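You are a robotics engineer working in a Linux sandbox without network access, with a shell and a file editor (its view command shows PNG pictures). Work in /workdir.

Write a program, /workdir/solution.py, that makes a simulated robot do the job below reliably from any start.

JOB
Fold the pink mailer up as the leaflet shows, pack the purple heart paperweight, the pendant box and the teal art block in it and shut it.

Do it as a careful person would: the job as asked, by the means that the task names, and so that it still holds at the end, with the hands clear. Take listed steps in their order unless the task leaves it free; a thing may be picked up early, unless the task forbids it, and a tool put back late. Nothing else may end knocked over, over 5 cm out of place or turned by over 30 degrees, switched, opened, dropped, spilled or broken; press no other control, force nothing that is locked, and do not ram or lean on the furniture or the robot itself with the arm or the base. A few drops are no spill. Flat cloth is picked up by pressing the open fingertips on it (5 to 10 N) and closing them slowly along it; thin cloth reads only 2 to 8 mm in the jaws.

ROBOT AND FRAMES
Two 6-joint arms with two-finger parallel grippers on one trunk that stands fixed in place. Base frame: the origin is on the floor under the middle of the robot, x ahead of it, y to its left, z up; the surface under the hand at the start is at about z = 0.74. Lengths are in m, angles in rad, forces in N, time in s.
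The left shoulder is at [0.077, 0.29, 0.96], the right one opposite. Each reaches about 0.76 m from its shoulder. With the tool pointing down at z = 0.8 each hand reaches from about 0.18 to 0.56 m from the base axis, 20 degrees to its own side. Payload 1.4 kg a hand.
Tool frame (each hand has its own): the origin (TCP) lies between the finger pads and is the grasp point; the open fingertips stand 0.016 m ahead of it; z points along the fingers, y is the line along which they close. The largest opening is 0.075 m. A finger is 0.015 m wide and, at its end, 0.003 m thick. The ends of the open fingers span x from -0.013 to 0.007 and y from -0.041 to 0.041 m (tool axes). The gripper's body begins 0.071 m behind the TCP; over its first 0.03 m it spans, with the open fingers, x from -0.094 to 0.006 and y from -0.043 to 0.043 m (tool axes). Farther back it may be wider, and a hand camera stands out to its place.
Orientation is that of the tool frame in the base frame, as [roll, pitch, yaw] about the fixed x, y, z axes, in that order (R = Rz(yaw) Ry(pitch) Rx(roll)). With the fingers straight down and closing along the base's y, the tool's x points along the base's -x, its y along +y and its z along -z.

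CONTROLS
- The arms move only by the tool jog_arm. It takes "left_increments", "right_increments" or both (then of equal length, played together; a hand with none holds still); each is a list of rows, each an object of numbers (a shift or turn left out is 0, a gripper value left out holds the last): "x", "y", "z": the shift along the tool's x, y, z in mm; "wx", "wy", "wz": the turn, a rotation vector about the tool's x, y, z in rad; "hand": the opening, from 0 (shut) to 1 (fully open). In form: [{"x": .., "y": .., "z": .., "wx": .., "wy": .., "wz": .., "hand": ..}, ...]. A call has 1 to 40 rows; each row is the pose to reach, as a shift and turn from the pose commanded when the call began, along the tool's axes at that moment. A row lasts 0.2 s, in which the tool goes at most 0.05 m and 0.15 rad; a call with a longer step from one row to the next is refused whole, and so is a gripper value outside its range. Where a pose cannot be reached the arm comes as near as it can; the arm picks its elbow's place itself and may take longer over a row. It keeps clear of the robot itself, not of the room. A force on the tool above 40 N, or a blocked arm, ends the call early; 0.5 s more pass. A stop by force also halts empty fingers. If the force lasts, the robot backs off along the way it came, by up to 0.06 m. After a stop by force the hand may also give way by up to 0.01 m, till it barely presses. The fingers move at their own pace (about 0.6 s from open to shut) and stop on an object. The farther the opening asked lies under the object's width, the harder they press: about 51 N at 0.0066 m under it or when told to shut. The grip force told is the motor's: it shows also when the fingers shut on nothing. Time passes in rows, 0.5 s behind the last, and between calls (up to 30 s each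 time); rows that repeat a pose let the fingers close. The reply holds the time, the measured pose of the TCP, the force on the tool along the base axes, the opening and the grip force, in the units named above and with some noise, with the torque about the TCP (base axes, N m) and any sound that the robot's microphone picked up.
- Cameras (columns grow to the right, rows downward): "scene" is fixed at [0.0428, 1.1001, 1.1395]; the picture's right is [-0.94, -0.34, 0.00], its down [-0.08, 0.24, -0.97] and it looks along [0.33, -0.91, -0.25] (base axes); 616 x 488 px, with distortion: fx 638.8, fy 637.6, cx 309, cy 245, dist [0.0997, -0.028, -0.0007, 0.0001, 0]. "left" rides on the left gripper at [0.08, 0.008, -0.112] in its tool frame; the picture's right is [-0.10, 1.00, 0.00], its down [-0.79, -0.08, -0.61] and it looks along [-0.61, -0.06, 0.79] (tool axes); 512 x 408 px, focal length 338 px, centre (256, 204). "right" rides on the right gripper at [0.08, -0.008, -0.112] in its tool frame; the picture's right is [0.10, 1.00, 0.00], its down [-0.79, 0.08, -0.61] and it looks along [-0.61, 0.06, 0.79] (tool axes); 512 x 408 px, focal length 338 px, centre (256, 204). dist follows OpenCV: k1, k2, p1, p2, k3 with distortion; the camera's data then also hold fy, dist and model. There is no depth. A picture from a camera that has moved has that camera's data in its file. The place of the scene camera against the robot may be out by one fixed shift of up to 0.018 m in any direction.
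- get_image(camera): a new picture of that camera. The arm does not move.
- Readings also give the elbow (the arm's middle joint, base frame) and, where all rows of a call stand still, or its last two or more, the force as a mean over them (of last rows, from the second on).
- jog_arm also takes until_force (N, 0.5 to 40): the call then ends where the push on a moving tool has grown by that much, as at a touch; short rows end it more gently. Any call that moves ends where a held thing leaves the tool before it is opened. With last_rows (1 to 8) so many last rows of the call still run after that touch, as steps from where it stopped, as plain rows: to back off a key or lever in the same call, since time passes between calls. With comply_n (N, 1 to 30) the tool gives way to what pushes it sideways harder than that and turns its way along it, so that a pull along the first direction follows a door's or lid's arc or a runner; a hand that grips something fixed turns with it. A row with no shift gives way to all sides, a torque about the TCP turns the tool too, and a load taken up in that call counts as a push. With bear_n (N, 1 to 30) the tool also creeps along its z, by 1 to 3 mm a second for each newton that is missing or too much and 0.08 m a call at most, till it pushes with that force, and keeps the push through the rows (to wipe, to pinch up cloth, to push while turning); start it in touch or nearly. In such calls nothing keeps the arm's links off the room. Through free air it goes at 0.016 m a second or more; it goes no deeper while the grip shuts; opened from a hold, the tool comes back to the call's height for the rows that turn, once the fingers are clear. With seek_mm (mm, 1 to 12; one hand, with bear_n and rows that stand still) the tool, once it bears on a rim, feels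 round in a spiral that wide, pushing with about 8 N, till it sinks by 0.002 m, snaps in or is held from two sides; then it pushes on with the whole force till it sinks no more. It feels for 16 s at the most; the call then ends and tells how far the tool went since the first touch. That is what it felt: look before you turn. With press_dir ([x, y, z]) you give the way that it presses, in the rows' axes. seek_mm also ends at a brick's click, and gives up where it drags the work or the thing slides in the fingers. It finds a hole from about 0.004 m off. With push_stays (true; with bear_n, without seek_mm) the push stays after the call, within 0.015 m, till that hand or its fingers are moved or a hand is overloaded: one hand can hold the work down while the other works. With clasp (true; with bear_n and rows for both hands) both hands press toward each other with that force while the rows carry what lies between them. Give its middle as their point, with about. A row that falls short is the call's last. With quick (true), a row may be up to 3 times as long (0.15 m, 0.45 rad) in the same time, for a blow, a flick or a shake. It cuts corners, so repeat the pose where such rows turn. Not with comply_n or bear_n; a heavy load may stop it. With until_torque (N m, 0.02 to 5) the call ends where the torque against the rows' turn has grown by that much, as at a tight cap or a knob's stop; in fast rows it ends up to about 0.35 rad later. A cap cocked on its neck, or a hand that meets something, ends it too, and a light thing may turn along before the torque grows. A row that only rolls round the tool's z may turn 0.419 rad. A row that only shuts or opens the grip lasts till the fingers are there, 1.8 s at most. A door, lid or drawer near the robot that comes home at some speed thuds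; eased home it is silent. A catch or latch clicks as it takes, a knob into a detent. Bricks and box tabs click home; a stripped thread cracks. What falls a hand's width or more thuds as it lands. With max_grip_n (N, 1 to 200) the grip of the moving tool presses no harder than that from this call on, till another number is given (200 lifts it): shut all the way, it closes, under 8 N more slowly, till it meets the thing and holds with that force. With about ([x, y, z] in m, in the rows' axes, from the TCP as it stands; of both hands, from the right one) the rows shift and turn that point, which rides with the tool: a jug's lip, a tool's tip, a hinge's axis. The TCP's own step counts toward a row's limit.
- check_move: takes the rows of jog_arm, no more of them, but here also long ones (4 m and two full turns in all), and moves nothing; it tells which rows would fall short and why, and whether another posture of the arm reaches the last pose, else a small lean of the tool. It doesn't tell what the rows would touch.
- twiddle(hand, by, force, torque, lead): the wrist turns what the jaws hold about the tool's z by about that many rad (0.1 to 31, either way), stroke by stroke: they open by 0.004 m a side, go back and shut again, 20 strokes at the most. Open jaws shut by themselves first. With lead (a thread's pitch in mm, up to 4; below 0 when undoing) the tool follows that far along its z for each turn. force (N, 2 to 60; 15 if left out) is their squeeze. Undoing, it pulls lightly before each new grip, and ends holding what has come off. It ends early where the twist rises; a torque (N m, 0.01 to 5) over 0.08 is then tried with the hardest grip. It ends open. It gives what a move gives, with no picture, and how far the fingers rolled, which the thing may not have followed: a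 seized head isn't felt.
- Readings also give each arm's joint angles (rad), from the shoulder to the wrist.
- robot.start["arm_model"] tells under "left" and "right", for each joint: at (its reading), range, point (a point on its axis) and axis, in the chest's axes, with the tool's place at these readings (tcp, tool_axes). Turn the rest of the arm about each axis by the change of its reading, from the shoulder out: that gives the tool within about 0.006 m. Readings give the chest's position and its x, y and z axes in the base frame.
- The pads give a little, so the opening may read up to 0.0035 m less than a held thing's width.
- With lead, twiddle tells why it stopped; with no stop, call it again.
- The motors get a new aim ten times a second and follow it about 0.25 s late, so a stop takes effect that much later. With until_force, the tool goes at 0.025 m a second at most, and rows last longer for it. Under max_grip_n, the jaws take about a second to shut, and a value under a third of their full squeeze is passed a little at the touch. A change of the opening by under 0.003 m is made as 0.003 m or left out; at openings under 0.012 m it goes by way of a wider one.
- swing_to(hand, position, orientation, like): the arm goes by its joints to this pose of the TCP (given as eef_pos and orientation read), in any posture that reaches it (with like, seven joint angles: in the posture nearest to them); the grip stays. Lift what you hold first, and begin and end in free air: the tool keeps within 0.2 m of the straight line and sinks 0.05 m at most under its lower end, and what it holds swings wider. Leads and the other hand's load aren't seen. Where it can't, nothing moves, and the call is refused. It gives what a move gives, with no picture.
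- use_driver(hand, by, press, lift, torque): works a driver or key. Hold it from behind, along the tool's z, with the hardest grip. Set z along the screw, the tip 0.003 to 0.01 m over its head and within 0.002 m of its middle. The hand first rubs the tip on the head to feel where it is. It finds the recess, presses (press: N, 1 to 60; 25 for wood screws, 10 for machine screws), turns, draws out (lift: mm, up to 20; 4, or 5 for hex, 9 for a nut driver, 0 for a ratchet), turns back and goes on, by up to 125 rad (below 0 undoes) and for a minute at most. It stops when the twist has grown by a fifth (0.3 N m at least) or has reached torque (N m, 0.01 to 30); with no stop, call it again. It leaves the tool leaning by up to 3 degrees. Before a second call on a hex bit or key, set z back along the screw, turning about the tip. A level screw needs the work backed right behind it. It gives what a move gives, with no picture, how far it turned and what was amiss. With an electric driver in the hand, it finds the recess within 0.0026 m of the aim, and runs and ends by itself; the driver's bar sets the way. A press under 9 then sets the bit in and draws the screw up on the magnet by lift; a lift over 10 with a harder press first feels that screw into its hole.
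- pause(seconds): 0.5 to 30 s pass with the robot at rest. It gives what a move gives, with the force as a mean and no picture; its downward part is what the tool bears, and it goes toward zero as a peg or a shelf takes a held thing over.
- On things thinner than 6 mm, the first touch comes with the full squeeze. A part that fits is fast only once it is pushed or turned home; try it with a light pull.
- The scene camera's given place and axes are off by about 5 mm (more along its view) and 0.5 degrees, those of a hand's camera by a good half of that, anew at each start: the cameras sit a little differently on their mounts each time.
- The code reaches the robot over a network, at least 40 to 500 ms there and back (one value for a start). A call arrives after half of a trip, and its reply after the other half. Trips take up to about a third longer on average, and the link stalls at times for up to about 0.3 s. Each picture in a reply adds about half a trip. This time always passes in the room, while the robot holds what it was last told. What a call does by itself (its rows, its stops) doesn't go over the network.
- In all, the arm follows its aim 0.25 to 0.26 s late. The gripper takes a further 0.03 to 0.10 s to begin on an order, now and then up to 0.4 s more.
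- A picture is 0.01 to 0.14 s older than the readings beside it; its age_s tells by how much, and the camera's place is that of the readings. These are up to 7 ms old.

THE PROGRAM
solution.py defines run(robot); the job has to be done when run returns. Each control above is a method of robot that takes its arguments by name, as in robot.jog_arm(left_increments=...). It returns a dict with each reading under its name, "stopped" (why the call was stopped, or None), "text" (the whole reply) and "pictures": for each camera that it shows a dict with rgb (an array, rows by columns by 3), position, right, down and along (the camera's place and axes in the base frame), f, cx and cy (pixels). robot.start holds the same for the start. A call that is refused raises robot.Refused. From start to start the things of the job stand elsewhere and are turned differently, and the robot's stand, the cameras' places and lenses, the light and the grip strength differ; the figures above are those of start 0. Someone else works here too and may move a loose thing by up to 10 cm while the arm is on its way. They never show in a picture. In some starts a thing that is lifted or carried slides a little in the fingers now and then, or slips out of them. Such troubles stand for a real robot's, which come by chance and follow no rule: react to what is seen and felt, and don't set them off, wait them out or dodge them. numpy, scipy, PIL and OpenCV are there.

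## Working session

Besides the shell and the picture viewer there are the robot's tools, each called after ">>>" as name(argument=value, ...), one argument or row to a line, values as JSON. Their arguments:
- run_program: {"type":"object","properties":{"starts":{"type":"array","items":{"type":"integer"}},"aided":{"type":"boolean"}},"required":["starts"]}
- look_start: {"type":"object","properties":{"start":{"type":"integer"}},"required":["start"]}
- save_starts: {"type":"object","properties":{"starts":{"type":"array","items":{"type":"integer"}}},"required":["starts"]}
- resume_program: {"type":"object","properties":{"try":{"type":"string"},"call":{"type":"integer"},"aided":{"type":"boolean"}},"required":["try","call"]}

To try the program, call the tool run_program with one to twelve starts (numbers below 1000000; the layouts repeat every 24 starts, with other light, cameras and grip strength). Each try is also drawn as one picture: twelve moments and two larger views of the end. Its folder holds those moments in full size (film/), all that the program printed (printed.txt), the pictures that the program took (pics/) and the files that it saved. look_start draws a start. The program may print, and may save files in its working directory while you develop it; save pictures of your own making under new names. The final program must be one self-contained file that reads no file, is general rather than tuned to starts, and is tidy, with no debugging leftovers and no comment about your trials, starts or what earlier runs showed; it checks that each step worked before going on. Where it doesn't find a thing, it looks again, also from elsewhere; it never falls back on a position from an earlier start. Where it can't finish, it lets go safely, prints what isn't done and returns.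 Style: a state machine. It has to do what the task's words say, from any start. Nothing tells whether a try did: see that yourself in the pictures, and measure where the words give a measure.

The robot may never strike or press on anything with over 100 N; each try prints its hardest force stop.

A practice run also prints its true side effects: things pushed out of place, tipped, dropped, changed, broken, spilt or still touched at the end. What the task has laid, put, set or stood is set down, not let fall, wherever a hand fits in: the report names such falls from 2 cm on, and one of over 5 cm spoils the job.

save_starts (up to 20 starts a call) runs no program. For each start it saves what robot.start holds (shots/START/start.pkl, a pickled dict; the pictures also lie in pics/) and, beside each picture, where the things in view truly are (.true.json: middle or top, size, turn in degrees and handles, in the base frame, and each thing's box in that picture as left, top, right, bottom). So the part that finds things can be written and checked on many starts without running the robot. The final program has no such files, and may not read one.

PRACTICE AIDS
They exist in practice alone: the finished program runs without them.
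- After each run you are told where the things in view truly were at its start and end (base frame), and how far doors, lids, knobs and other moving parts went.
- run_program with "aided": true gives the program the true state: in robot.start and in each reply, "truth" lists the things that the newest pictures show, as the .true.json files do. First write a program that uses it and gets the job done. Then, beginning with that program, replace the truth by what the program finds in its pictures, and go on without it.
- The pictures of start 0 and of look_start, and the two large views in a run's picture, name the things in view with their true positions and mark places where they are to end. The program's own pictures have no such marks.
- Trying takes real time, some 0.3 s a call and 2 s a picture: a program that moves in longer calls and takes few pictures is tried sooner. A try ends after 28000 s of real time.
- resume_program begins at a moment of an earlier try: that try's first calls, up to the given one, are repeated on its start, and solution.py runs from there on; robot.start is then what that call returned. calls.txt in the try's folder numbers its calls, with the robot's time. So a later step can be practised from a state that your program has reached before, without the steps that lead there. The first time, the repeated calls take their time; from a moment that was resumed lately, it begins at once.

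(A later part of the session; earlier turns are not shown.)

```bash
cd /workdir && cat s/job.py s/hand.py s/arm.py
```

```text
# ---- The state machine ---------------------------------------------------------------------------

# What a state does, how to tell that it is done, which parts of the mailer it may bend and to which angles it should bring them.
State = namedtuple('State', 'name act done parts hoped tries', defaults=(None, (), {}, 4))
EARS = ('back earL', 'back earR', 'front earL', 'front earR')


class Job:
    """The state machine. After each state both cameras inspect the work, and what they show decides the next state."""

    def __init__(self, robot):
        self.rig, self.mailer, self.items = Rig(robot), Mailer(WORK_PLACE), make_items()
        self.folder, self.packer = Closer(self.rig, self.mailer), Packer(self.rig, self.mailer, self.items)
        self.hands = self.folder.right, self.folder.left
        self.tries, self.clicks_before, self.calibrated, self.failed = Counter(), Counter(), False, False
        self.plan = self.make_plan()

    def make_plan(self):
        """The steps of the leaflet that are still to do, in their order."""
        folder, left, right = self.folder, self.folder.left, self.folder.right

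        def past(crease, angle):
            return lambda: self.mailer.angles[crease] > angle

        def ear(hand, wall):
            name = f'{wall} ear{hand.tag}'
            return State(f'fold the {hand.side} {wall} ear in', lambda: folder.ear(hand, wall), past(name, 72), ('tipped', 'back', 'front') + EARS, {name: 90})

        def side_wall(hand, parts):
            return State(f'roll the {hand.side} side wall over', lambda: self.lock_side(hand), lambda: self.is_locked(hand), parts, rolled(hand.tag))

        def wing(hand):
            name = 'wing' + hand.tag
            return State(f'fold the {hand.side} wing in', lambda: folder.wing(hand), past(name, 83), ('lid', 'wingR', 'wingL'), {name: 99})

        return [State('stand the front wall up', folder.front_wall, past('front', 74), ('front',), {'front': 86}),
                State('fold the left back ear in', folder.handle, past('back earL', 74), ('back earL', 'back', 'front'), {'back earL': 100}),
                State('stand the back wall up', folder.raise_back_wall, past('back', 32), ('tipped', 'back earL', 'front'), {'back': 42}),
                ear(right, 'back'), ear(right, 'front'), ear(left, 'front'),
                side_wall(right, ('tipped', 'back', 'sideR', 'front') + EARS), side_wall(left, ('sideL', 'front earL', 'back earL')),
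                State('pack the three things', self.packer.pack_next, lambda: not self.packer.unsettled(), tries=30),
                wing(right), wing(left),
                State('fold the tuck flap', folder.crease_tuck, past('tuck', 45), ('lid', 'wingR', 'wingL'), {'tuck': 65}),
                State('tuck the lid in', folder.shut, past('lid', 66), ('lid', 'wingR', 'wingL'), {'lid': 88, 'tuck': 90}),
                State('press the lid home', folder.press_lid, self.is_shut, ('lid',), {'lid': 90, 'tuck': 90})]

    def calibrate(self):
        self.mailer.place = Survey(self.rig).run()
        self.calibrated = True

    def lock_side(self, hand):
        if not self.mailer.is_rolled(hand.tag):
            self.clicks_before[hand.tag] = self.rig.clicks
        self.folder.side_wall(hand, self.clicks_before[hand.tag])

    def is_locked(self, hand):
        """A rolled wall is locked once its tab has been heard to click."""
        return self.mailer.is_rolled(hand.tag) and self.rig.clicks > self.clicks_before[hand.tag]

    def is_shut(self):
        return self.folder.lid_is_home and self.mailer.angles['lid'] > 82 and self.mailer.angles['tuck'] > 70

    def remedies(self):
        """The states that put right what would hinder the next step of the plan, the most urgent first."""
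        mailer, packer = self.mailer, self.packer
        if not self.calibrated:
            yield State('find the mailer', self.calibrate, tries=3)
        if mailer.tipped > 10:
            yield State('set the mailer level', self.folder.set_level, None, ('tipped', 'back', 'front', 'sideR') + EARS, tries=5)
        if packer.lost() or packer.beyond is None:
            yield State('find the things to pack', packer.search, tries=24)
        for item in self.items:
            if item.on_edge:
                yield State(f'lay the {item.name} flat', partial(packer.lay_flat, item), tries=6)
            name = f'move the {item.name} out of the way'
            if not mailer.is_box and (packer.in_the_way(item) or not self.tries[name] and not packer.packing_move(item)):
                yield State(name, partial(packer.set_aside, item), tries=12)
        name = 'slide the mailer to the work place'
        astray = np.array([np.linalg.norm(mailer.astray[:2]), abs(mailer.astray[2])])
        if mailer.angles['front'] < 30 and (astray > [.014, 5 * DEG]).any():
            yield State(name, partial(drag, self.rig, mailer), tries=12)
        astray *= 1 + min(self.tries[self.plan[0].name], 3) * self.failed  # a step that has failed gets a more exact place
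        if mailer.angles['front'] > 60 and mailer.angles['lid'] < 12 and (astray > [.025, 9 * DEG]).any() and self.tries[name] < 12:
            yield State(name, self.folder.carry_home, None, self.plan[0].parts, tries=12)

    def next_state(self):
        """Whatever has to be put right first, else the next step of the plan; None when all is done."""
        while self.plan and self.plan[0].done():
            self.plan.pop(0)
        return next(self.remedies(), self.plan[0]) if self.plan else None

    def withdraw(self):
        """Let go of whatever the hands hold, the one that holds the mailer last, and take them clear of the work."""
        for hand in sorted(self.hands, key=lambda hand: hand.side not in self.rig.at_work):
            with suppress(Failure):
                hand.free()
        for hand in self.hands:
            with suppress(Failure):
                hand.rise(max(.22 - hand.where()[2], 0))
            with suppress(Failure):
                hand.park()

    def inspect(self, state):
        """Look at the work from both sides, and note where the mailer, its flaps and the things are."""
        for hand in self.hands:
            try:
                hand.rest()
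            except Failure:
                self.withdraw()
                for hand in self.hands:
                    hand.swing(inv(self.mailer.frame) @ rest_pose(hand.sign))
        views = [hand.look() for hand in self.hands]
        vars(self.mailer).update(vars(track(views, self.mailer, state.parts, state.hoped)))
        for item in self.items:
            if not item.packed and item.find(views, self.mailer, .62) and item.packed:
                item.lose()  # it takes a look from above to tell how it lies in the mailer

    def step(self, state):
        self.tries[state.name] += 1
        self.failed, before = False, self.mailer.frame
        try:
            state.act()
        except Failure as failure:
            self.failed = True
            print(f'Trying to {state.name}: {failure}')
            self.withdraw()
        if self.calibrated:
            self.inspect(state)
        for item in self.items:
            if item.packed:  # it goes where the mailer goes
                item.frame = self.mailer.frame @ inv(before) @ item.frame

    def run(self):
        try:
            while state := self.next_state():
                if self.tries[state.name] >= state.tries:
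                    raise Failure(f'could not {state.name}')
                self.step(state)
            print('The mailer is folded, packed and shut.')
        except Failure as failure:
            self.withdraw()
            print(f'Stopped: {failure}. Not done:', '; '.join(state.name for state in self.plan))


def run(robot):
    Job(robot).run()


# ---- Moves of one hand ---------------------------------------------------------------------------

UP = np.array([0, 0, 1.])
X, Y = np.eye(3)[:2]
TIP = np.array([.003, 0, .016])
FULL_GAP = .075


def mm(*values):
    return np.array(values, float) / 1000


def shift(vector):
    return pose(p=vector)


def hand_pose(point, pointing, closing, on=TIP):
    """Tool pose whose fingers point and close as given, with the tool's point `on` at `point`."""
    z = unit(pointing)
    y = unit(np.asarray(closing, float) - z * (z @ closing))
    R = np.array([np.cross(y, z), y, z]).T
    return pose(R, np.asarray(point) - R @ on)


def drawn_back(T, distance):
    return T @ shift([0, 0, -distance])


def lean(towards, degrees):
    """The direction that leans from straight down towards a level direction."""
    return np.cos(degrees * DEG) * -UP + np.sin(degrees * DEG) * unit([*towards[:2], 0])


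def sweep(first, last, step):
    return np.linspace(first, last, int(abs(last - first) / step) + 2)


def park_pose(sign):
    return pose(DOWN, [.26, -sign * .36, .98])


def rest_pose(sign):
    """Where a hand waits and looks at the work place."""
    heading = unit([-sign, .8, 0])
    return on_table(*WORK_PLACE) @ hand_pose(mm(sign * 165, -70, 215), lean(heading, 10), np.cross(UP, heading))


class Room:
    frame = np.eye(4)


ROOM = Room()


class Hand:
    """One hand, moved about in the frame of a thing. Its sign is that of the mailer's x on its side."""

    def __init__(self, rig, side, thing):
        self.rig, self.side, self.arm, self.thing = rig, side, rig[side], thing
        self.sign, self.tag = (1, 'R') if side == 'right' else (-1, 'L')

    @property
    def goal(self):
        """The pose to which the hand was last sent."""
        return inv(self.thing.frame) @ self.arm.goal

    def where(self, on=TIP):
        return apply(inv(self.thing.frame) @ self.arm.loaded(), on)

    def rows(self, poses, gaps=None, pushes=(0, 0, 0)):
        """Rows through these poses; the joints are led on by as much as they give under the pushes."""
        frame, q, rows = self.thing.frame, self.arm.aim_q, []
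        hands = np.broadcast_to(self.arm.hand if gaps is None else np.divide(gaps, FULL_GAP), len(poses))
        for T, hand, push in zip(poses, hands, np.broadcast_to(pushes, (len(poses), 3))):
            q, short = self.arm.solve(frame @ T, q)
            if short > .004:
                raise Failure(f'the {self.side} hand cannot reach {np.round((frame @ T)[:3, 3], 3)}')
            rows.append((q + self.arm.give(q, frame[:3, :3] @ push), float(hand), frame @ T))
        return rows

    def follow(self, poses, gaps=None, pushes=(0, 0, 0), **options):
        self.rig.play({self.side: self.rows(poses, gaps, pushes)}, **options)

    def line(self, *goals, speed=.16):
        """Poses, one for each row, along straight lines through the goals."""
        poses = [self.goal]
        for B in goals:
            A = poses[-1]
            seconds = max(np.linalg.norm(B[:3, 3] - A[:3, 3]) / speed, np.linalg.norm(rotvec(A[:3, :3].T @ B[:3, :3])) / .6)
            count = max(1, int(np.ceil(seconds / .2)))
            poses += [blend(A, B, (k + 1) / count) for k in range(count)]
        return poses

    def go(self, *goals, gap=None, speed=.16):
        self.follow(self.line(*goals, speed=speed), gap)

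    def swing(self, T, slack=.004):
        """Go through free air to this pose, or to within `slack` of it."""
        q, short = self.arm.solve(self.thing.frame @ T, self.arm.chain.at)
        if short > slack:
            raise Failure(f'the {self.side} hand cannot reach {np.round((self.thing.frame @ T)[:3, 3], 3)}')
        if np.abs(q - self.arm.aim_q).max() > .005:
            self.rig.swing(self.side, np.clip(q, *(self.arm.chain.range + [.02, -.02]).T))

    def rise(self, by):
        """Go straight up, or as nearly so as the arm can."""
        T = shift(by * UP) @ self.goal
        try:
            self.go(T)
        except Failure:
            self.swing(T, .05)

    def park(self):
        self.swing(inv(self.thing.frame) @ park_pose(self.sign))

    def rest(self):
        self.go(inv(self.thing.frame) @ rest_pose(self.sign), gap=FULL_GAP)

    def look(self):
        return View(self.rig.robot.get_image(camera=self.side)['pictures'][self.side], self.arm)

    def grip(self, gap, force=200):
        self.rig.play({self.side: [(self.arm.aim_q, gap / FULL_GAP, self.arm.goal)] * 2}, max_grip_n=force)

    def bear(self, T, force, aside=(0, 0, 0)):
        """Bear on what the fingertips touch at T with this force, then push aside as well."""
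        push = .7 * force
        self.follow([T] * 4, pushes=np.outer([.2, .6, 1, 1], -push * UP))
        push += np.clip(.7 * (force - self.arm.force[2]), -.4 * force, .4 * force)
        self.follow([T] * 3, pushes=np.outer([.4, .8, 1], aside) - push * UP)

    def pinch(self, T, gap=.035, force=45, approach=.06):
        """Take hold of card at T."""
        self.go(drawn_back(T, approach), gap=gap)
        self.go(T, speed=.09)
        self.grip(0, force)
        if not .0012 < self.arm.gap < .013:
            raise Failure(f'the {self.side} hand did not get hold of the card')

    def let_go(self, gap=.03, back=.06):
        self.grip(gap)
        self.go(drawn_back(self.goal, back))

    def free(self):
        """Stop pushing, wherever the hand is, let go and draw back."""
        here = inv(self.thing.frame) @ self.arm.loaded()
        self.follow([here] * 2)
        if .001 < self.arm.gap < .02:
            self.grip(self.arm.gap + .02)
        if self.where()[2] < .17:
            self.go(drawn_back(here, .07))


# ---- The arms ------------------------------------------------------------------------------------

TABLE = 0.74
DOWN = np.diag([-1., 1., -1.])
MOUNT = {'left': pose(rot([-.49651, -.54713, 1.60107]), [.0801, .0078, -.1115]),
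         'right': pose(rot([-.53319, -.48349, 1.41522]), [.0801, -.0078, -.1108])}


class Failure(Exception):
    """A step could not be done."""


class Slipped(Failure):
    """What the fingers held has left them."""


class Arm:
    """One arm with the errors of its joints, base and camera mount."""
    SAG = np.array([0, .04, .03, .58, .7, 0]) * DEG
    MASS = np.array([1.25, .85, .46, .35, .55])
    STIFFNESS = np.array([300., 280., 200., 16., 14., 9.])
    SPREAD = np.r_[np.array([.5, .5, .6, 4, 1.8, 1.8]) * DEG,
                   [.7 * DEG, .7 * DEG, .3 * DEG], [.012, .018, .005],
                   [.5 * DEG] * 3, [.0035] * 3]

    def __init__(self, start, side):
        self.side = side
        self.chain = Chain(start, side)
        self.error = np.zeros(18)
        self.cast = colour_cast(start['pictures'][side])
        self.q = self.chain.at.copy()
        self.aim_q = self.q.copy()
        self.aim = read_pose(start, side)
        self.hand = 1.
        self.read(start)
        self.goal = self.tool()

    def read(self, reply):
        self.q = self.chain.ik(read_pose(reply, self.side), np.array(reply[self.side + '_joint angles'])[Chain.USED])[0]
        self.gap, self.squeeze = reply[self.side + '_finger_gap'], reply[self.side + '_finger_force']
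        self.force = np.array(reply.get(self.side + '_mean force', reply[self.side + '_force']))

    def sag(self, q):
        T, points, axes = self.chain.frames(q)
        centres = np.vstack([(points[1:5] + points[2:]) / 2, apply(T, [-.044, 0, -.095])])
        torque = np.zeros(6)
        for j in range(1, 5):
            lever = self.MASS[j - 1:] @ (centres[j - 1:] - points[j])
            torque[j] = 9.81 * (axes[j, 1] * lever[0] - axes[j, 0] * lever[1])
        return self.SAG * torque

    def base(self, error):
        shoulder = self.chain.point[1]
        R = rot(error[6:9])
        return pose(R, shoulder - R @ shoulder + error[9:12])

    def tool(self, q=None, error=None, sag=None):
        """True pose of the tool at these joint readings."""
        q = self.q if q is None else q
        error = self.error if error is None else error
        sag = self.sag(q) if sag is None else sag
        return self.base(error) @ self.chain.fk(q + error[:6] + sag)

    def mount(self, error=None):
        error = self.error if error is None else error
        return MOUNT[self.side] @ pose(rot(error[12:15]), error[15:18])

    def solve(self, goal, q=None):
        """Joint readings at which the tool truly has this pose, and by how much (m) it falls short."""
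        q = self.aim_q if q is None else q
        shift = self.error[:6] + self.sag(q)
        for _ in range(2):
            q = self.chain.ik(inv(self.base(self.error)) @ goal, q, shift)[0]
            shift = self.error[:6] + self.sag(q)
        got = self.tool(q)
        return q, np.linalg.norm(got[:3, 3] - goal[:3, 3]) + .1 * np.linalg.norm(rotvec(got[:3, :3].T @ goal[:3, :3]))

    def give(self, q, push):
        """How far the joints give way when the fingertips push with this force."""
        T, points, axes = self.chain.frames(q)
        return np.cross(axes, apply(T, [0, 0, .016]) - points) @ push * (1 / self.STIFFNESS + self.SAG)

    def loaded(self):
        """True pose of the tool, with what the links give under the present push."""
        return self.tool(self.q + (self.q - self.aim_q) * self.SAG * self.STIFFNESS)


class Rig:
    """Both arms, moved in true poses."""

    def __init__(self, robot):
        self.robot = robot
        self.arms = {side: Arm(robot.start, side) for side in SIDES}
        self.clicks, self.at_work = 0, ()

    def __getitem__(self, side):
        return self.arms[side]

    def take(self, reply):
        """Note what a reply tells. A call that ends early resets both commanded poses."""
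        trouble = reply['stopped'] or next((line for line in reply['text'].splitlines() if 'out of reach' in line), None)
        self.clicks += any('heard' in line and 'click' in line for line in reply['text'].splitlines())
        for arm in self.arms.values():
            arm.read(reply)
            if trouble:
                arm.aim, arm.aim_q, arm.goal = arm.chain.fk(arm.q), arm.q, arm.tool()
        return trouble

    def pause(self, seconds):
        self.take(self.robot.pause(seconds=seconds))

    def swing(self, side, q):
        """Move through free air to these joints; this also renews the commanded pose."""
        arm = self[side]
        T = arm.chain.fk(q)
        try:
            reply = self.robot.swing_to(hand=side, position=T[:3, 3].tolist(), like=np.insert(q, 2, 0).tolist(),
                                        orientation=Rot.from_matrix(T[:3, :3]).as_euler('xyz').tolist())
        except self.robot.Refused as refusal:
            raise Failure(str(refusal))
        arm.aim, arm.aim_q, arm.goal = T, np.array(q), arm.tool(q)
        trouble = self.take(reply)
        if trouble:
            raise Failure(trouble)

    def renew(self):
        """After a stop the commanded poses are known only roughly: command the present ones."""
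        for side, arm in self.arms.items():
            with suppress(Failure):
                self.swing(side, arm.q)

    def shortened(self, rows):
        """The same rows, equal in number for both arms, with the long ones cut up."""
        result, last = {side: [] for side in rows}, {side: self[side].aim_q for side in rows}
        for k in range(max(len(steps) for steps in rows.values())):
            goals = {side: steps[min(k, len(steps) - 1)] for side, steps in rows.items()}
            parts = 1
            for side, (q, _, _) in goals.items():
                fk = self[side].chain.fk
                step = inv(fk(last[side])) @ fk(last[side] + (q - last[side]) / 10)
                parts = max(parts, 1 + int(10 * max(np.linalg.norm(step[:3, 3]) / .04, np.linalg.norm(rotvec(step[:3, :3])) / .125)))
            for side, (q, hand, goal) in goals.items():
                result[side] += [(last[side] + (q - last[side]) * (n + 1) / parts, hand, goal) for n in range(parts)]
                last[side] = q
        return result

    def play(self, rows, **options):
        """Play rows of (joints, opening, true pose) for one or both arms."""
        rows, self.at_work = self.shortened(rows), tuple(rows)
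        for first in range(0, len(next(iter(rows.values()))), 40):
            call = {}
            for side, steps in rows.items():
                back = inv(self[side].aim)
                call[side + '_increments'] = []
                for q, hand, _ in steps[first:first + 40]:
                    step = back @ self[side].chain.fk(q)
                    values = np.r_[step[:3, 3] * 1000, rotvec(step[:3, :3]), hand]
                    call[side + '_increments'].append(dict(zip(('x', 'y', 'z', 'wx', 'wy', 'wz', 'hand'), values.tolist())))
            try:
                reply = self.robot.jog_arm(**call, **options)
            except self.robot.Refused as refusal:
                raise Failure(str(refusal))
            for side, steps in rows.items():
                arm = self[side]
                arm.aim_q, arm.hand, arm.goal = steps[first:first + 40][-1]
                arm.aim = arm.chain.fk(arm.aim_q)
            trouble = self.take(reply)
            if trouble:
                self.renew()
                raise Slipped(trouble) if 'left the tool' in trouble else Failure(trouble)
```

```bash
cd /workdir && cat s/fold.py s/card.py
```

```text
# ---- Folding the walls ---------------------------------------------------------------------------


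def tip_on(name, mailer, x, y, off, angles):
    """The point that lies `off` outside a panel at (x, y) of the flat blank (mm), in the mailer's frame."""
    return apply(mailer.panel(name, angles), mm(x, y, -off))


class Flap:
    """A flap of the blank that is lifted from the table by the side of the shut fingers at its edge."""

    def __init__(self, hand, crease, inward, length, closing, aside):
        self.hand, self.crease, self.inward, self.length, self.closing, self.aside = hand, crease, inward, length, closing, aside
        self.on = TIP + [0, np.sign(closing @ inward) * .0015, 0]

    def along(self, angle):
        """From the flap's edge to its crease."""
        return self.inward * np.cos(angle * DEG) - UP * np.sin(angle * DEG)

    def edge(self, angle):
        return self.crease - self.length * self.along(angle)

    def pose(self, point, forward, aside):
        return hand_pose(point, forward * self.inward - UP + aside * self.aside, self.closing, self.on)

    def pry(self, preload, top=28):
        """Lift the flat flap a little way by friction, so that it keeps a bend; tell whether the finger kept its edge."""
        def at(angle, outside=0., height=0.):
            return self.pose(self.edge(angle) - outside * self.inward + height * UP, -np.tan((2 + .62 * angle) * DEG), .3)

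        hand = self.hand
        hand.go(at(0, .005, .03), at(0, .005, .006), gap=0)
        hand.follow([at(0, .005, z) for z in (.003, 0, 0)], pushes=np.outer([0, 0, -6], UP))
        height = hand.where(self.on)[2]
        hand.follow([at(0, d, height) for d in (.005, .002, 0, 0, 0)], pushes=np.outer([0, .3, .6, 1, 1], preload * self.inward) - 5 * UP)
        for angles in np.split(np.linspace(0, top, 9)[1:], [5]):
            hand.follow([at(a, 0, height) for a in angles], pushes=[preload * self.along(a) + 1.5 * UP for a in angles])
            kept = (hand.where(self.on) - self.edge(angles[-1])) @ self.inward < .013
            if not kept:
                break
            hand.rig.pause(4)
        hand.go(hand.goal, at(0, .012, .03))
        return kept

    def fold(self, first, top, preload, force):
        """Fold the flap from where it stands to well past upright, and hold it there till the crease has set."""
        overlap = min(.012, self.edge(first)[2] - .001)

        def at(angle, away=(0, 0, 0)):
            over = np.clip((angle - 80) / 25, 0, 1)
            face = self.edge(angle) + .011 * self.along(angle) + .003 * self.along(angle + 90)
            point = (self.edge(angle) - overlap * UP) * (1 - over) + face * over
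            return self.pose(point + away, np.interp(angle, [10, 50, 130], [0, .2, .3]), np.interp(angle, [35, 110], [.3, .85]))

        def push(angle):
            return preload * np.clip((70 - angle) / 35, 0, 1) * self.along(angle) + np.interp(angle, [50, 95, 135, 140], [2.5, force, force, force + 2]) * self.along(angle - 90)

        outside = -(.008 + first * .0002) * self.inward
        self.hand.go(at(first, outside + .04 * UP), at(first, outside), gap=0)
        self.hand.follow([at(first, outside / 2)] + [at(first)] * 3, pushes=np.outer([0, .4, .8, 1], preload * self.inward))
        angles = sweep(first, top, 6)[1:]
        self.hand.follow([at(a) for a in angles], pushes=[push(a) for a in angles])
        self.hand.rig.pause(10)
        self.hand.go(*[at(a) for a in sweep(top, 80, 10)], at(80, -.015 * self.inward + .03 * UP))


class Folder:
    """The moves that fold the mailer. One hand always holds it while the other works."""

    def __init__(self, rig, mailer):
        self.rig, self.mailer = rig, mailer
        self.left, self.right = (Hand(rig, side, mailer) for side in SIDES)

    def other(self, hand):
        return self.left if hand is self.right else self.right

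    def hold_down(self, x, y, aside, back=0., force=19):
        T = hand_pose(mm(x, y, 3), lean([-1, -back, 0], 42), -Y)
        self.right.go(shift(.03 * UP) @ T, shift(.006 * UP) @ T, shift(.003 * UP) @ T, gap=0)
        self.right.bear(T, force, aside)

    def leave_floor(self):
        self.right.go(shift(mm(20, 0, 60)) @ self.right.goal, shift(mm(110, -35, 110)) @ self.right.goal)

    def stand_up(self, name, flap, preload, top, force):
        first = self.mailer.angles[name]
        if first > 9 or any(flap.pry(preload) for _ in range(3)):
            flap.fold(max(first, 12), top, .7 * preload, force)
        self.leave_floor()

    def front_wall(self):
        self.hold_down(12, 26, -5 * Y, .4)
        self.stand_up('front', Flap(self.left, mm(-48, -51.5, 0), Y, .0585, Y, X), 9, 145, 5.5)

    def handle(self):
        """Stand the left back ear up, as a handle for the back wall."""
        self.hold_down(60, 75, -3 * X)
        self.stand_up('back earL', Flap(self.left, mm(-85, 75, 0), X, .0463, -X, .6 * Y), 7, 158, 2.5)

    def on_handle(self, back):
        point = tip_on('back earL', self.mailer, -111, 85, -1.5, {'back': back, 'back earL': 90})
        return hand_pose(point, lean(Y, back + self.wrist_lead), -X)

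    def turn_back_wall(self, angle, down=6):
        angles = sweep(self.mailer.angles['back'], angle, 5)
        self.left.follow([self.on_handle(a) for a in [*angles, angle]], pushes=-down * UP)
        self.mailer.angles['back'] = angle

    def hold_back_wall(self):
        """Take the back wall by its ear and turn it as far towards upright as the wrist goes; tell where it will spring back to."""
        first = self.mailer.angles['back']
        self.wrist_lead = max(13 - 1.3 * first, 7 - first, -38)
        self.left.pinch(self.on_handle(first), approach=.035)
        self.turn_back_wall(min(89, 54 - self.wrist_lead))
        return .6 * self.mailer.angles['back'] - 7

    def drop_back_wall(self, angle):
        self.turn_back_wall(angle + 2, 0)
        self.left.let_go(back=.035)
        self.mailer.angles['back'] = angle

    def ratchet(self, angle):
        """Work the back wall up in strokes: each starts from where the last one sprang back to."""
        while self.mailer.angles['back'] < angle:
            sprung = self.hold_back_wall()
            self.rig.pause(7)
            self.drop_back_wall(sprung)

    def raise_back_wall(self):
        self.hold_down(30, 0, (0, 0, 0), force=10)
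        self.ratchet(38)
        self.left.free()
        self.leave_floor()

    def set_level(self):
        """Press a mailer that has tipped over backwards down again, by its left flap."""
        def at(tipped):
            return hand_pose(apply(hinge(HALF_Y * Y, -X, tipped * DEG), mm(-130, -25, 3)), lean(X, 15), Y)

        first = self.mailer.tipped + 8
        self.left.go(shift(.06 * UP) @ at(first), at(first), gap=0)
        self.left.follow([at(a) for a in sweep(first, 0, 2.5)] + [at(0)] * 5)
        self.left.go(shift(.05 * UP) @ at(0), speed=.04)
        self.mailer.tipped = 0.

    def on_front_wall(self, hand, angle):
        pointing = [-hand.sign * np.sin(40 * DEG), np.cos(40 * DEG), 0]
        return self.mailer.panel('front', {'front': angle}) @ hand_pose(mm(hand.sign * 45, -90, 1.5), pointing, -hand.sign * UP)

    def hold_front_wall(self, hand, down=7):
        hand.pinch(self.on_front_wall(hand, self.mailer.angles['front']))
        hand.follow([self.on_front_wall(hand, 90)] * 2, pushes=-down * UP)
        self.mailer.angles['front'] = 90

    def carry_home(self):
        """Take the mailer by its front wall and slide it back to the work place."""
        def awkwardness(hand):
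            short = hand.arm.solve(self.mailer.frame @ drawn_back(self.on_front_wall(hand, 90), .06), hand.arm.chain.at)[1]
            return short + .01 * hand.sign * self.mailer.place[1]

        hand = min(self.left, self.right, key=awkwardness)
        self.hold_front_wall(hand, 0)
        hand.go(inv(self.mailer.frame) @ on_table(*WORK_PLACE) @ hand.goal, speed=.05)
        hand.free()
        self.mailer.place = WORK_PLACE.copy()

    def ear(self, hand, wall, top=172):
        """Fold an ear in with the shut fingers, from outside. The back wall, which nothing holds, sways with the push."""
        name, h = f'{wall} ear{hand.tag}', hand.sign
        heading = [-h, .2, 0]

        def at(angle, away=(0, 0, 0)):
            back = np.interp(angle, [-20, 70, 150, 172], [self.mailer.angles['back'], 75, 60, 38])
            point = tip_on(name, self.mailer, h * 116, 86.5 if wall == 'back' else -86.5, 5.5, {name: angle, 'back': back})
            return hand_pose(point + mm(*away), lean(heading, 38), np.cross(UP, heading))

        self.hold_front_wall(self.other(hand))
        first, wide = min(self.mailer.angles[name] - 28, 55), -14 * (wall == 'front')
        hand.go(at(first, (h * 50, wide - 15, 60)), at(first, (h * 35, wide, 0)), gap=0)
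        hand.follow(hand.line(at(first, (0, wide, 0)), at(first)) + [at(a) for a in sweep(first, top, 10)] + [at(top)])
        self.rig.pause(10)
        hand.go(at(120), at(95), at(95, (h * 30, 0, 50)))
        hand.rest()
        self.other(hand).free()

    @contextmanager
    def borne_on(self, hand, x=76, y=-15, gap=.04, tilt=55):
        """Bear on the top of a side wall meanwhile. Fingertips that slip off it or too far in are set down anew."""
        point = mm(hand.sign * x, y, min(64, 9 + .7 * x))
        for _ in range(3):
            T = hand_pose(point, lean(-hand.sign * X, tilt), -hand.sign * Y)
            clear = shift(mm(hand.sign * 50, -20, 70)) @ T
            hand.go(clear, shift(.02 * UP) @ T, gap=gap)
            hand.follow([shift(.008 * UP) @ T, T, T, T], pushes=np.outer([0, 0, 0, -1.5], UP))
            hand.bear(T, 19)
            inward, _, height = hand.where() * [hand.sign, 0, 1]
            if height > .05 and inward > (.08 if x > 80 else .06):
                break
            hand.go(drawn_back(T, .02))
            point += -hand.sign * .003 * X if height < .05 else (height - point[2]) * UP + hand.sign * .001 * X
        else:
            raise Failure(f'the {hand.side} hand finds no hold on the side wall')
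        yield
        try:
            hand.go(T, shift(mm(hand.sign * 5, 0, 20)) @ T, clear)
        except Slipped:  # card has settled between the other hand's fingers
            hand.go(clear)

    def astride(self, hand, z, x=85., y=-12, tilt=27):
        return hand_pose(mm(hand.sign * x, y, z), lean(Y, tilt), -X)

    def on_roll(self, hand, outer, curl, tilt, gap, off):
        """The finger that leads the side flap, `off` outside it near its edge."""
        h, tag = hand.sign, hand.tag
        point = tip_on('inner' + tag, self.mailer, h * 196.5, -12, off, {'outer' + tag: outer, 'top' + tag: curl / 2, 'inner' + tag: curl / 2})
        turn = rot(Y * h * tilt * DEG)
        return hand_pose(point, turn @ lean(Y, 27), turn @ -X, TIP + [0, h * gap / 2, 0])

    def roll(self, hand):
        """Roll a side wall over the ears. The other hand, which holds the mailer, tips it so that a finger gets under the flap."""
        holder, h = self.other(hand), hand.sign
        held = holder.goal
        tipped = hinge(mm(-h * 88, 0, 0), Y, -h * 7 * DEG) @ held
        under = self.on_roll(hand, 15, 0, 45, 0, 14)
        hand.go(shift(mm(h * 25, 0, 60)) @ under, shift(mm(h * 25, 0, 0)) @ under, gap=0)
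        holder.go(tipped, speed=.05)
        hand.go(under, speed=.08)
        holder.follow([blend(tipped, held, .5), held, held], pushes=np.outer([0, -3, -8], UP))
        hand.follow([self.on_roll(hand, a, 0, 45, 0, 2 + 14 * np.tan(max(0, 55 - a) * DEG)) for a in np.linspace(15, 90, 12)])
        curls = np.r_[10:171:10, 175, 175]
        gaps = np.interp(curls, [0, 20, 80, 110, 140, 160, 175], [0, 0, .07, .065, .045, .03, .018])
        with suppress(Slipped):  # the inner wall may snap in ahead of the finger
            hand.follow([self.on_roll(hand, 90, c, np.interp(c, [0, 100, 130], [45, 8, 0]), g, 1) for c, g in zip(curls, gaps)], gaps)
        self.mailer.angles |= {name + hand.tag: 90 for name in ('outer', 'top', 'inner')}

    def reroll(self, hand):
        """Gather a side wall that has sprung half open between the open fingers."""
        h = hand.sign

        def at(x, z, tilt, gap):
            turn = rot(Y * h * tilt * DEG)
            return hand_pose(mm(h * x, -12, z), turn @ lean(Y, 27), turn @ -X, TIP - [0, h * gap / 2, 0])

        hand.go(at(165, 100, 32, FULL_GAP), at(155, 22, 32, FULL_GAP), gap=FULL_GAP)
        hand.go(at(90, 33, 32, FULL_GAP), speed=.06)
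        steps = np.linspace(0, 3, 18)
        gaps = np.interp(steps, [0, 1, 2, 3], [FULL_GAP, .046, .038, .018])
        with suppress(Slipped):
            hand.follow([at(90, np.interp(s, [2, 3], [33, 22]), np.interp(s, [1, 2], [32, 0]), gap) for s, gap in zip(steps, gaps)], gaps)

    def squeeze(self, hand):
        """Squeeze the roll till its tab is over the slot, then hold it lightly."""
        for height in (28, 33, 37, 40):  # rising lifts a tab that scrapes on the floor
            hand.follow([self.astride(hand, height, 82)] * 4, 0., max_grip_n=200)
            self.rig.pause(1.5)
            if hand.arm.gap < .012:
                break
        if not .007 < hand.arm.gap < .012:
            raise Failure('the side wall does not close up')
        for again in range(5):
            if again and not 11 <= hand.arm.squeeze <= 18:  # the fingers stick, too tight or too loose
                hand.grip(.0135, 6)
            hand.follow([self.astride(hand, 26, 84)] * 3, 0., max_grip_n=6)
            if hand.arm.squeeze < 11 and hand.arm.gap < .0105:
                return

    def seat(self, hand, clicks):
        """Stroke the inner wall of the roll down, and press its tab home if that has not yet clicked."""
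        for _ in range(3):
            self.squeeze(hand)
            with suppress(Failure):
                hand.follow([self.astride(hand, z, 84) for z in (23, 20, 16, 12, 9, 9)], pushes=-4 * UP, until_force=22)
            if hand.where()[2] < .017 or self.rig.clicks > clicks:
                break
            hand.grip(.013, 6)
        hand.free()
        if self.rig.clicks == clicks:
            with self.borne_on(hand, gap=.02):
                self.rig.pause(1)

    def side_wall(self, hand, clicks):
        if hand is self.right:
            self.ratchet(42)
            self.hold_back_wall()
        else:
            self.right.pinch(self.astride(self.right, 36, y=10, tilt=47))
        if self.mailer.is_rolled(hand.tag):
            hand.go(drawn_back(self.astride(hand, 26, 82), .07), self.astride(hand, 26, 82), gap=.04)
        elif self.mailer.curl(hand.tag) > 60:
            self.reroll(hand)
        else:
            self.roll(hand)
        self.seat(hand, clicks)
        hand.rest()
        self.other(hand).free()


# ---- The model of the mailer ---------------------------------------------------------------------

# The mailer's frame: origin under the middle of its floor, x along the long side, y towards the lid.
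THICK = .003
HALF_X, HALF_Y = .0882, .0515


def mirrored(points):
    return [(-x, y) for x, y in reversed(points)]


def build_panels():
    """For each panel: its parent, a point on its crease, the crease's axis and its outline in the flat blank (mm)."""
    def whole(half):
        return half + mirrored(half)

    ear = [(85, 53.8), (126.5, 54.3), (131.3, 58.5), (131, 93.2), (108, 106.5), (85, 107.8)]
    panels = {
        'floor': (None, (0, 0), (1, 0), whole([(88.2, -51.5), (88.2, 51.5)])),
        'front': ('floor', (0, -51.5), (-1, 0), whole([(.1, -99.5), (6.2, -101.5), (9.6, -105.5), (10.5, -110), (85, -110), (85, -51.5)])),
        'back': ('floor', (0, 51.5), (1, 0), whole([(85, 51.5), (85, 109.4)])),
        'lid': ('back', (0, 109.4), (1, 0), whole([(77, 109.4), (77, 208.5)])),
        'tuck': ('lid', (0, 208.5), (1, 0), whole([(73.4, 208.5), (73.3, 243), (71.2, 248.9), (68.2, 253.4), (61.6, 258.8), (56, 261.7)]))}
    for tag, g in (('R', 1), ('L', -1)):
        side = {
            'front ear': ('front', 85, [(x, -y) for x, y in reversed(ear)]),
            'back ear': ('back', 85, ear),
            'outer': ('floor', 88.2, [(88.2, -53.3), (146.4, -53.3), (146.4, 53.3), (88.2, 53.3)]),
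            'top': ('outer' + tag, 146.4, [(146.4, -49.2), (153.2, -49.2), (153.2, 49.2), (146.4, 49.2)]),
            'inner': ('top' + tag, 153.2, [(153.2, -49.2), (210.5, -46.2), (210.5, 46.2), (153.2, 49.2)]),
            'wing': ('lid', 77, [(77, 111.5), (88.6, 114), (100.3, 121.3), (110.5, 131.7), (119.3, 143.5), (125.6, 154.7), (125.5, 186.7), (77, 203.5)])}
        for name, (parent, x, outline) in side.items():
            panels[name + tag] = (parent, (g * x, 0), (0, -g), outline if g > 0 else mirrored(outline))
    return {name: (parent, np.array([*point, 1.5]) / 1000, np.array([*axis, 0.]), np.array(outline) / 1000)
            for name, (parent, point, axis, outline) in panels.items()}


PANELS = build_panels()
CREASES = list(PANELS)[1:]


def panel_poses(angles):
    """Where each panel of the flat blank has gone, in the mailer's frame (angles in degrees)."""
    poses = {None: np.eye(4)}
    for name, (parent, point, axis, _) in PANELS.items():
        poses[name] = poses[parent] @ hinge(point, axis, angles.get(name, 0.) * DEG)
    return poses


def flat_rim(step=.004):
    """Points on the rim of the flat blank, with their outward normals."""
    outlines = [panel[3].astype('f4') for panel in PANELS.values()]
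    points, normals = [], []
    for outline in outlines:
        for a, b in zip(outline, np.roll(outline, -1, 0)):
            count = int(np.linalg.norm(b - a) / step + .5)
            normal = unit([b[1] - a[1], a[0] - b[0]])
            for p in a + (np.arange(count)[:, None] + .5) / max(count, 1) * (b - a):
                probe = tuple((p + .004 * normal).tolist())
                if all(cv2.pointPolygonTest(o, probe, True) < -.002 for o in outlines):
                    points.append([*p, THICK])
                    normals.append([*normal, 0])
    return np.array(points), np.array(normals)


RIM, RIM_NORMAL = flat_rim()


def on_table(x, y, yaw):
    return pose(rot([0, 0, yaw]), [x, y, TABLE])


def place_of(T):
    return np.array([T[0, 3], T[1, 3], bearing(T[:3, 0])])


def rolled(tag):
    """Angles of the creases about a side wall that is rolled over the ears."""
    return {'outer' + tag: 90, 'top' + tag: 81, 'inner' + tag: 98, 'front ear' + tag: 90, 'back ear' + tag: 90, 'front': 90, 'back': 90}


OPEN_BOX = rolled('L') | rolled('R')
WORK_PLACE = np.array([.412, -.008, -90 * DEG])


class Mailer:
    """What is known of the mailer: its place (x, y, yaw) and the angles of its creases (degrees)."""

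    def __init__(self, place, angles=None, tipped=0.):
        self.place, self.tipped = np.array(place, float), tipped
        self.angles = dict.fromkeys(PANELS, 0.) | (angles or {})

    @property
    def frame(self):
        return on_table(*self.place)

    @property
    def astray(self):
        """The shift and turn that would bring it to the work place."""
        x, y, yaw = WORK_PLACE - self.place
        return np.array([x, y, wrapped(yaw)])

    @property
    def is_box(self):
        return self.angles['outerL'] > 70

    def curl(self, tag):
        return self.angles['top' + tag] + self.angles['inner' + tag]

    def is_rolled(self, tag):
        return self.angles['outer' + tag] > 78 and self.curl(tag) > 155

    def panel(self, name, angles=None):
        """Pose of a panel in the mailer's frame, with some creases at other angles."""
        return panel_poses(self.angles | (angles or {}))[name]

    def poses(self):
        """Poses of all panels in the base frame."""
        tipped = hinge([0, HALF_Y, 0], [-1, 0, 0], self.tipped * DEG)
        return self.frame @ tipped @ np.array(list(panel_poses(self.angles).values())[1:])
```

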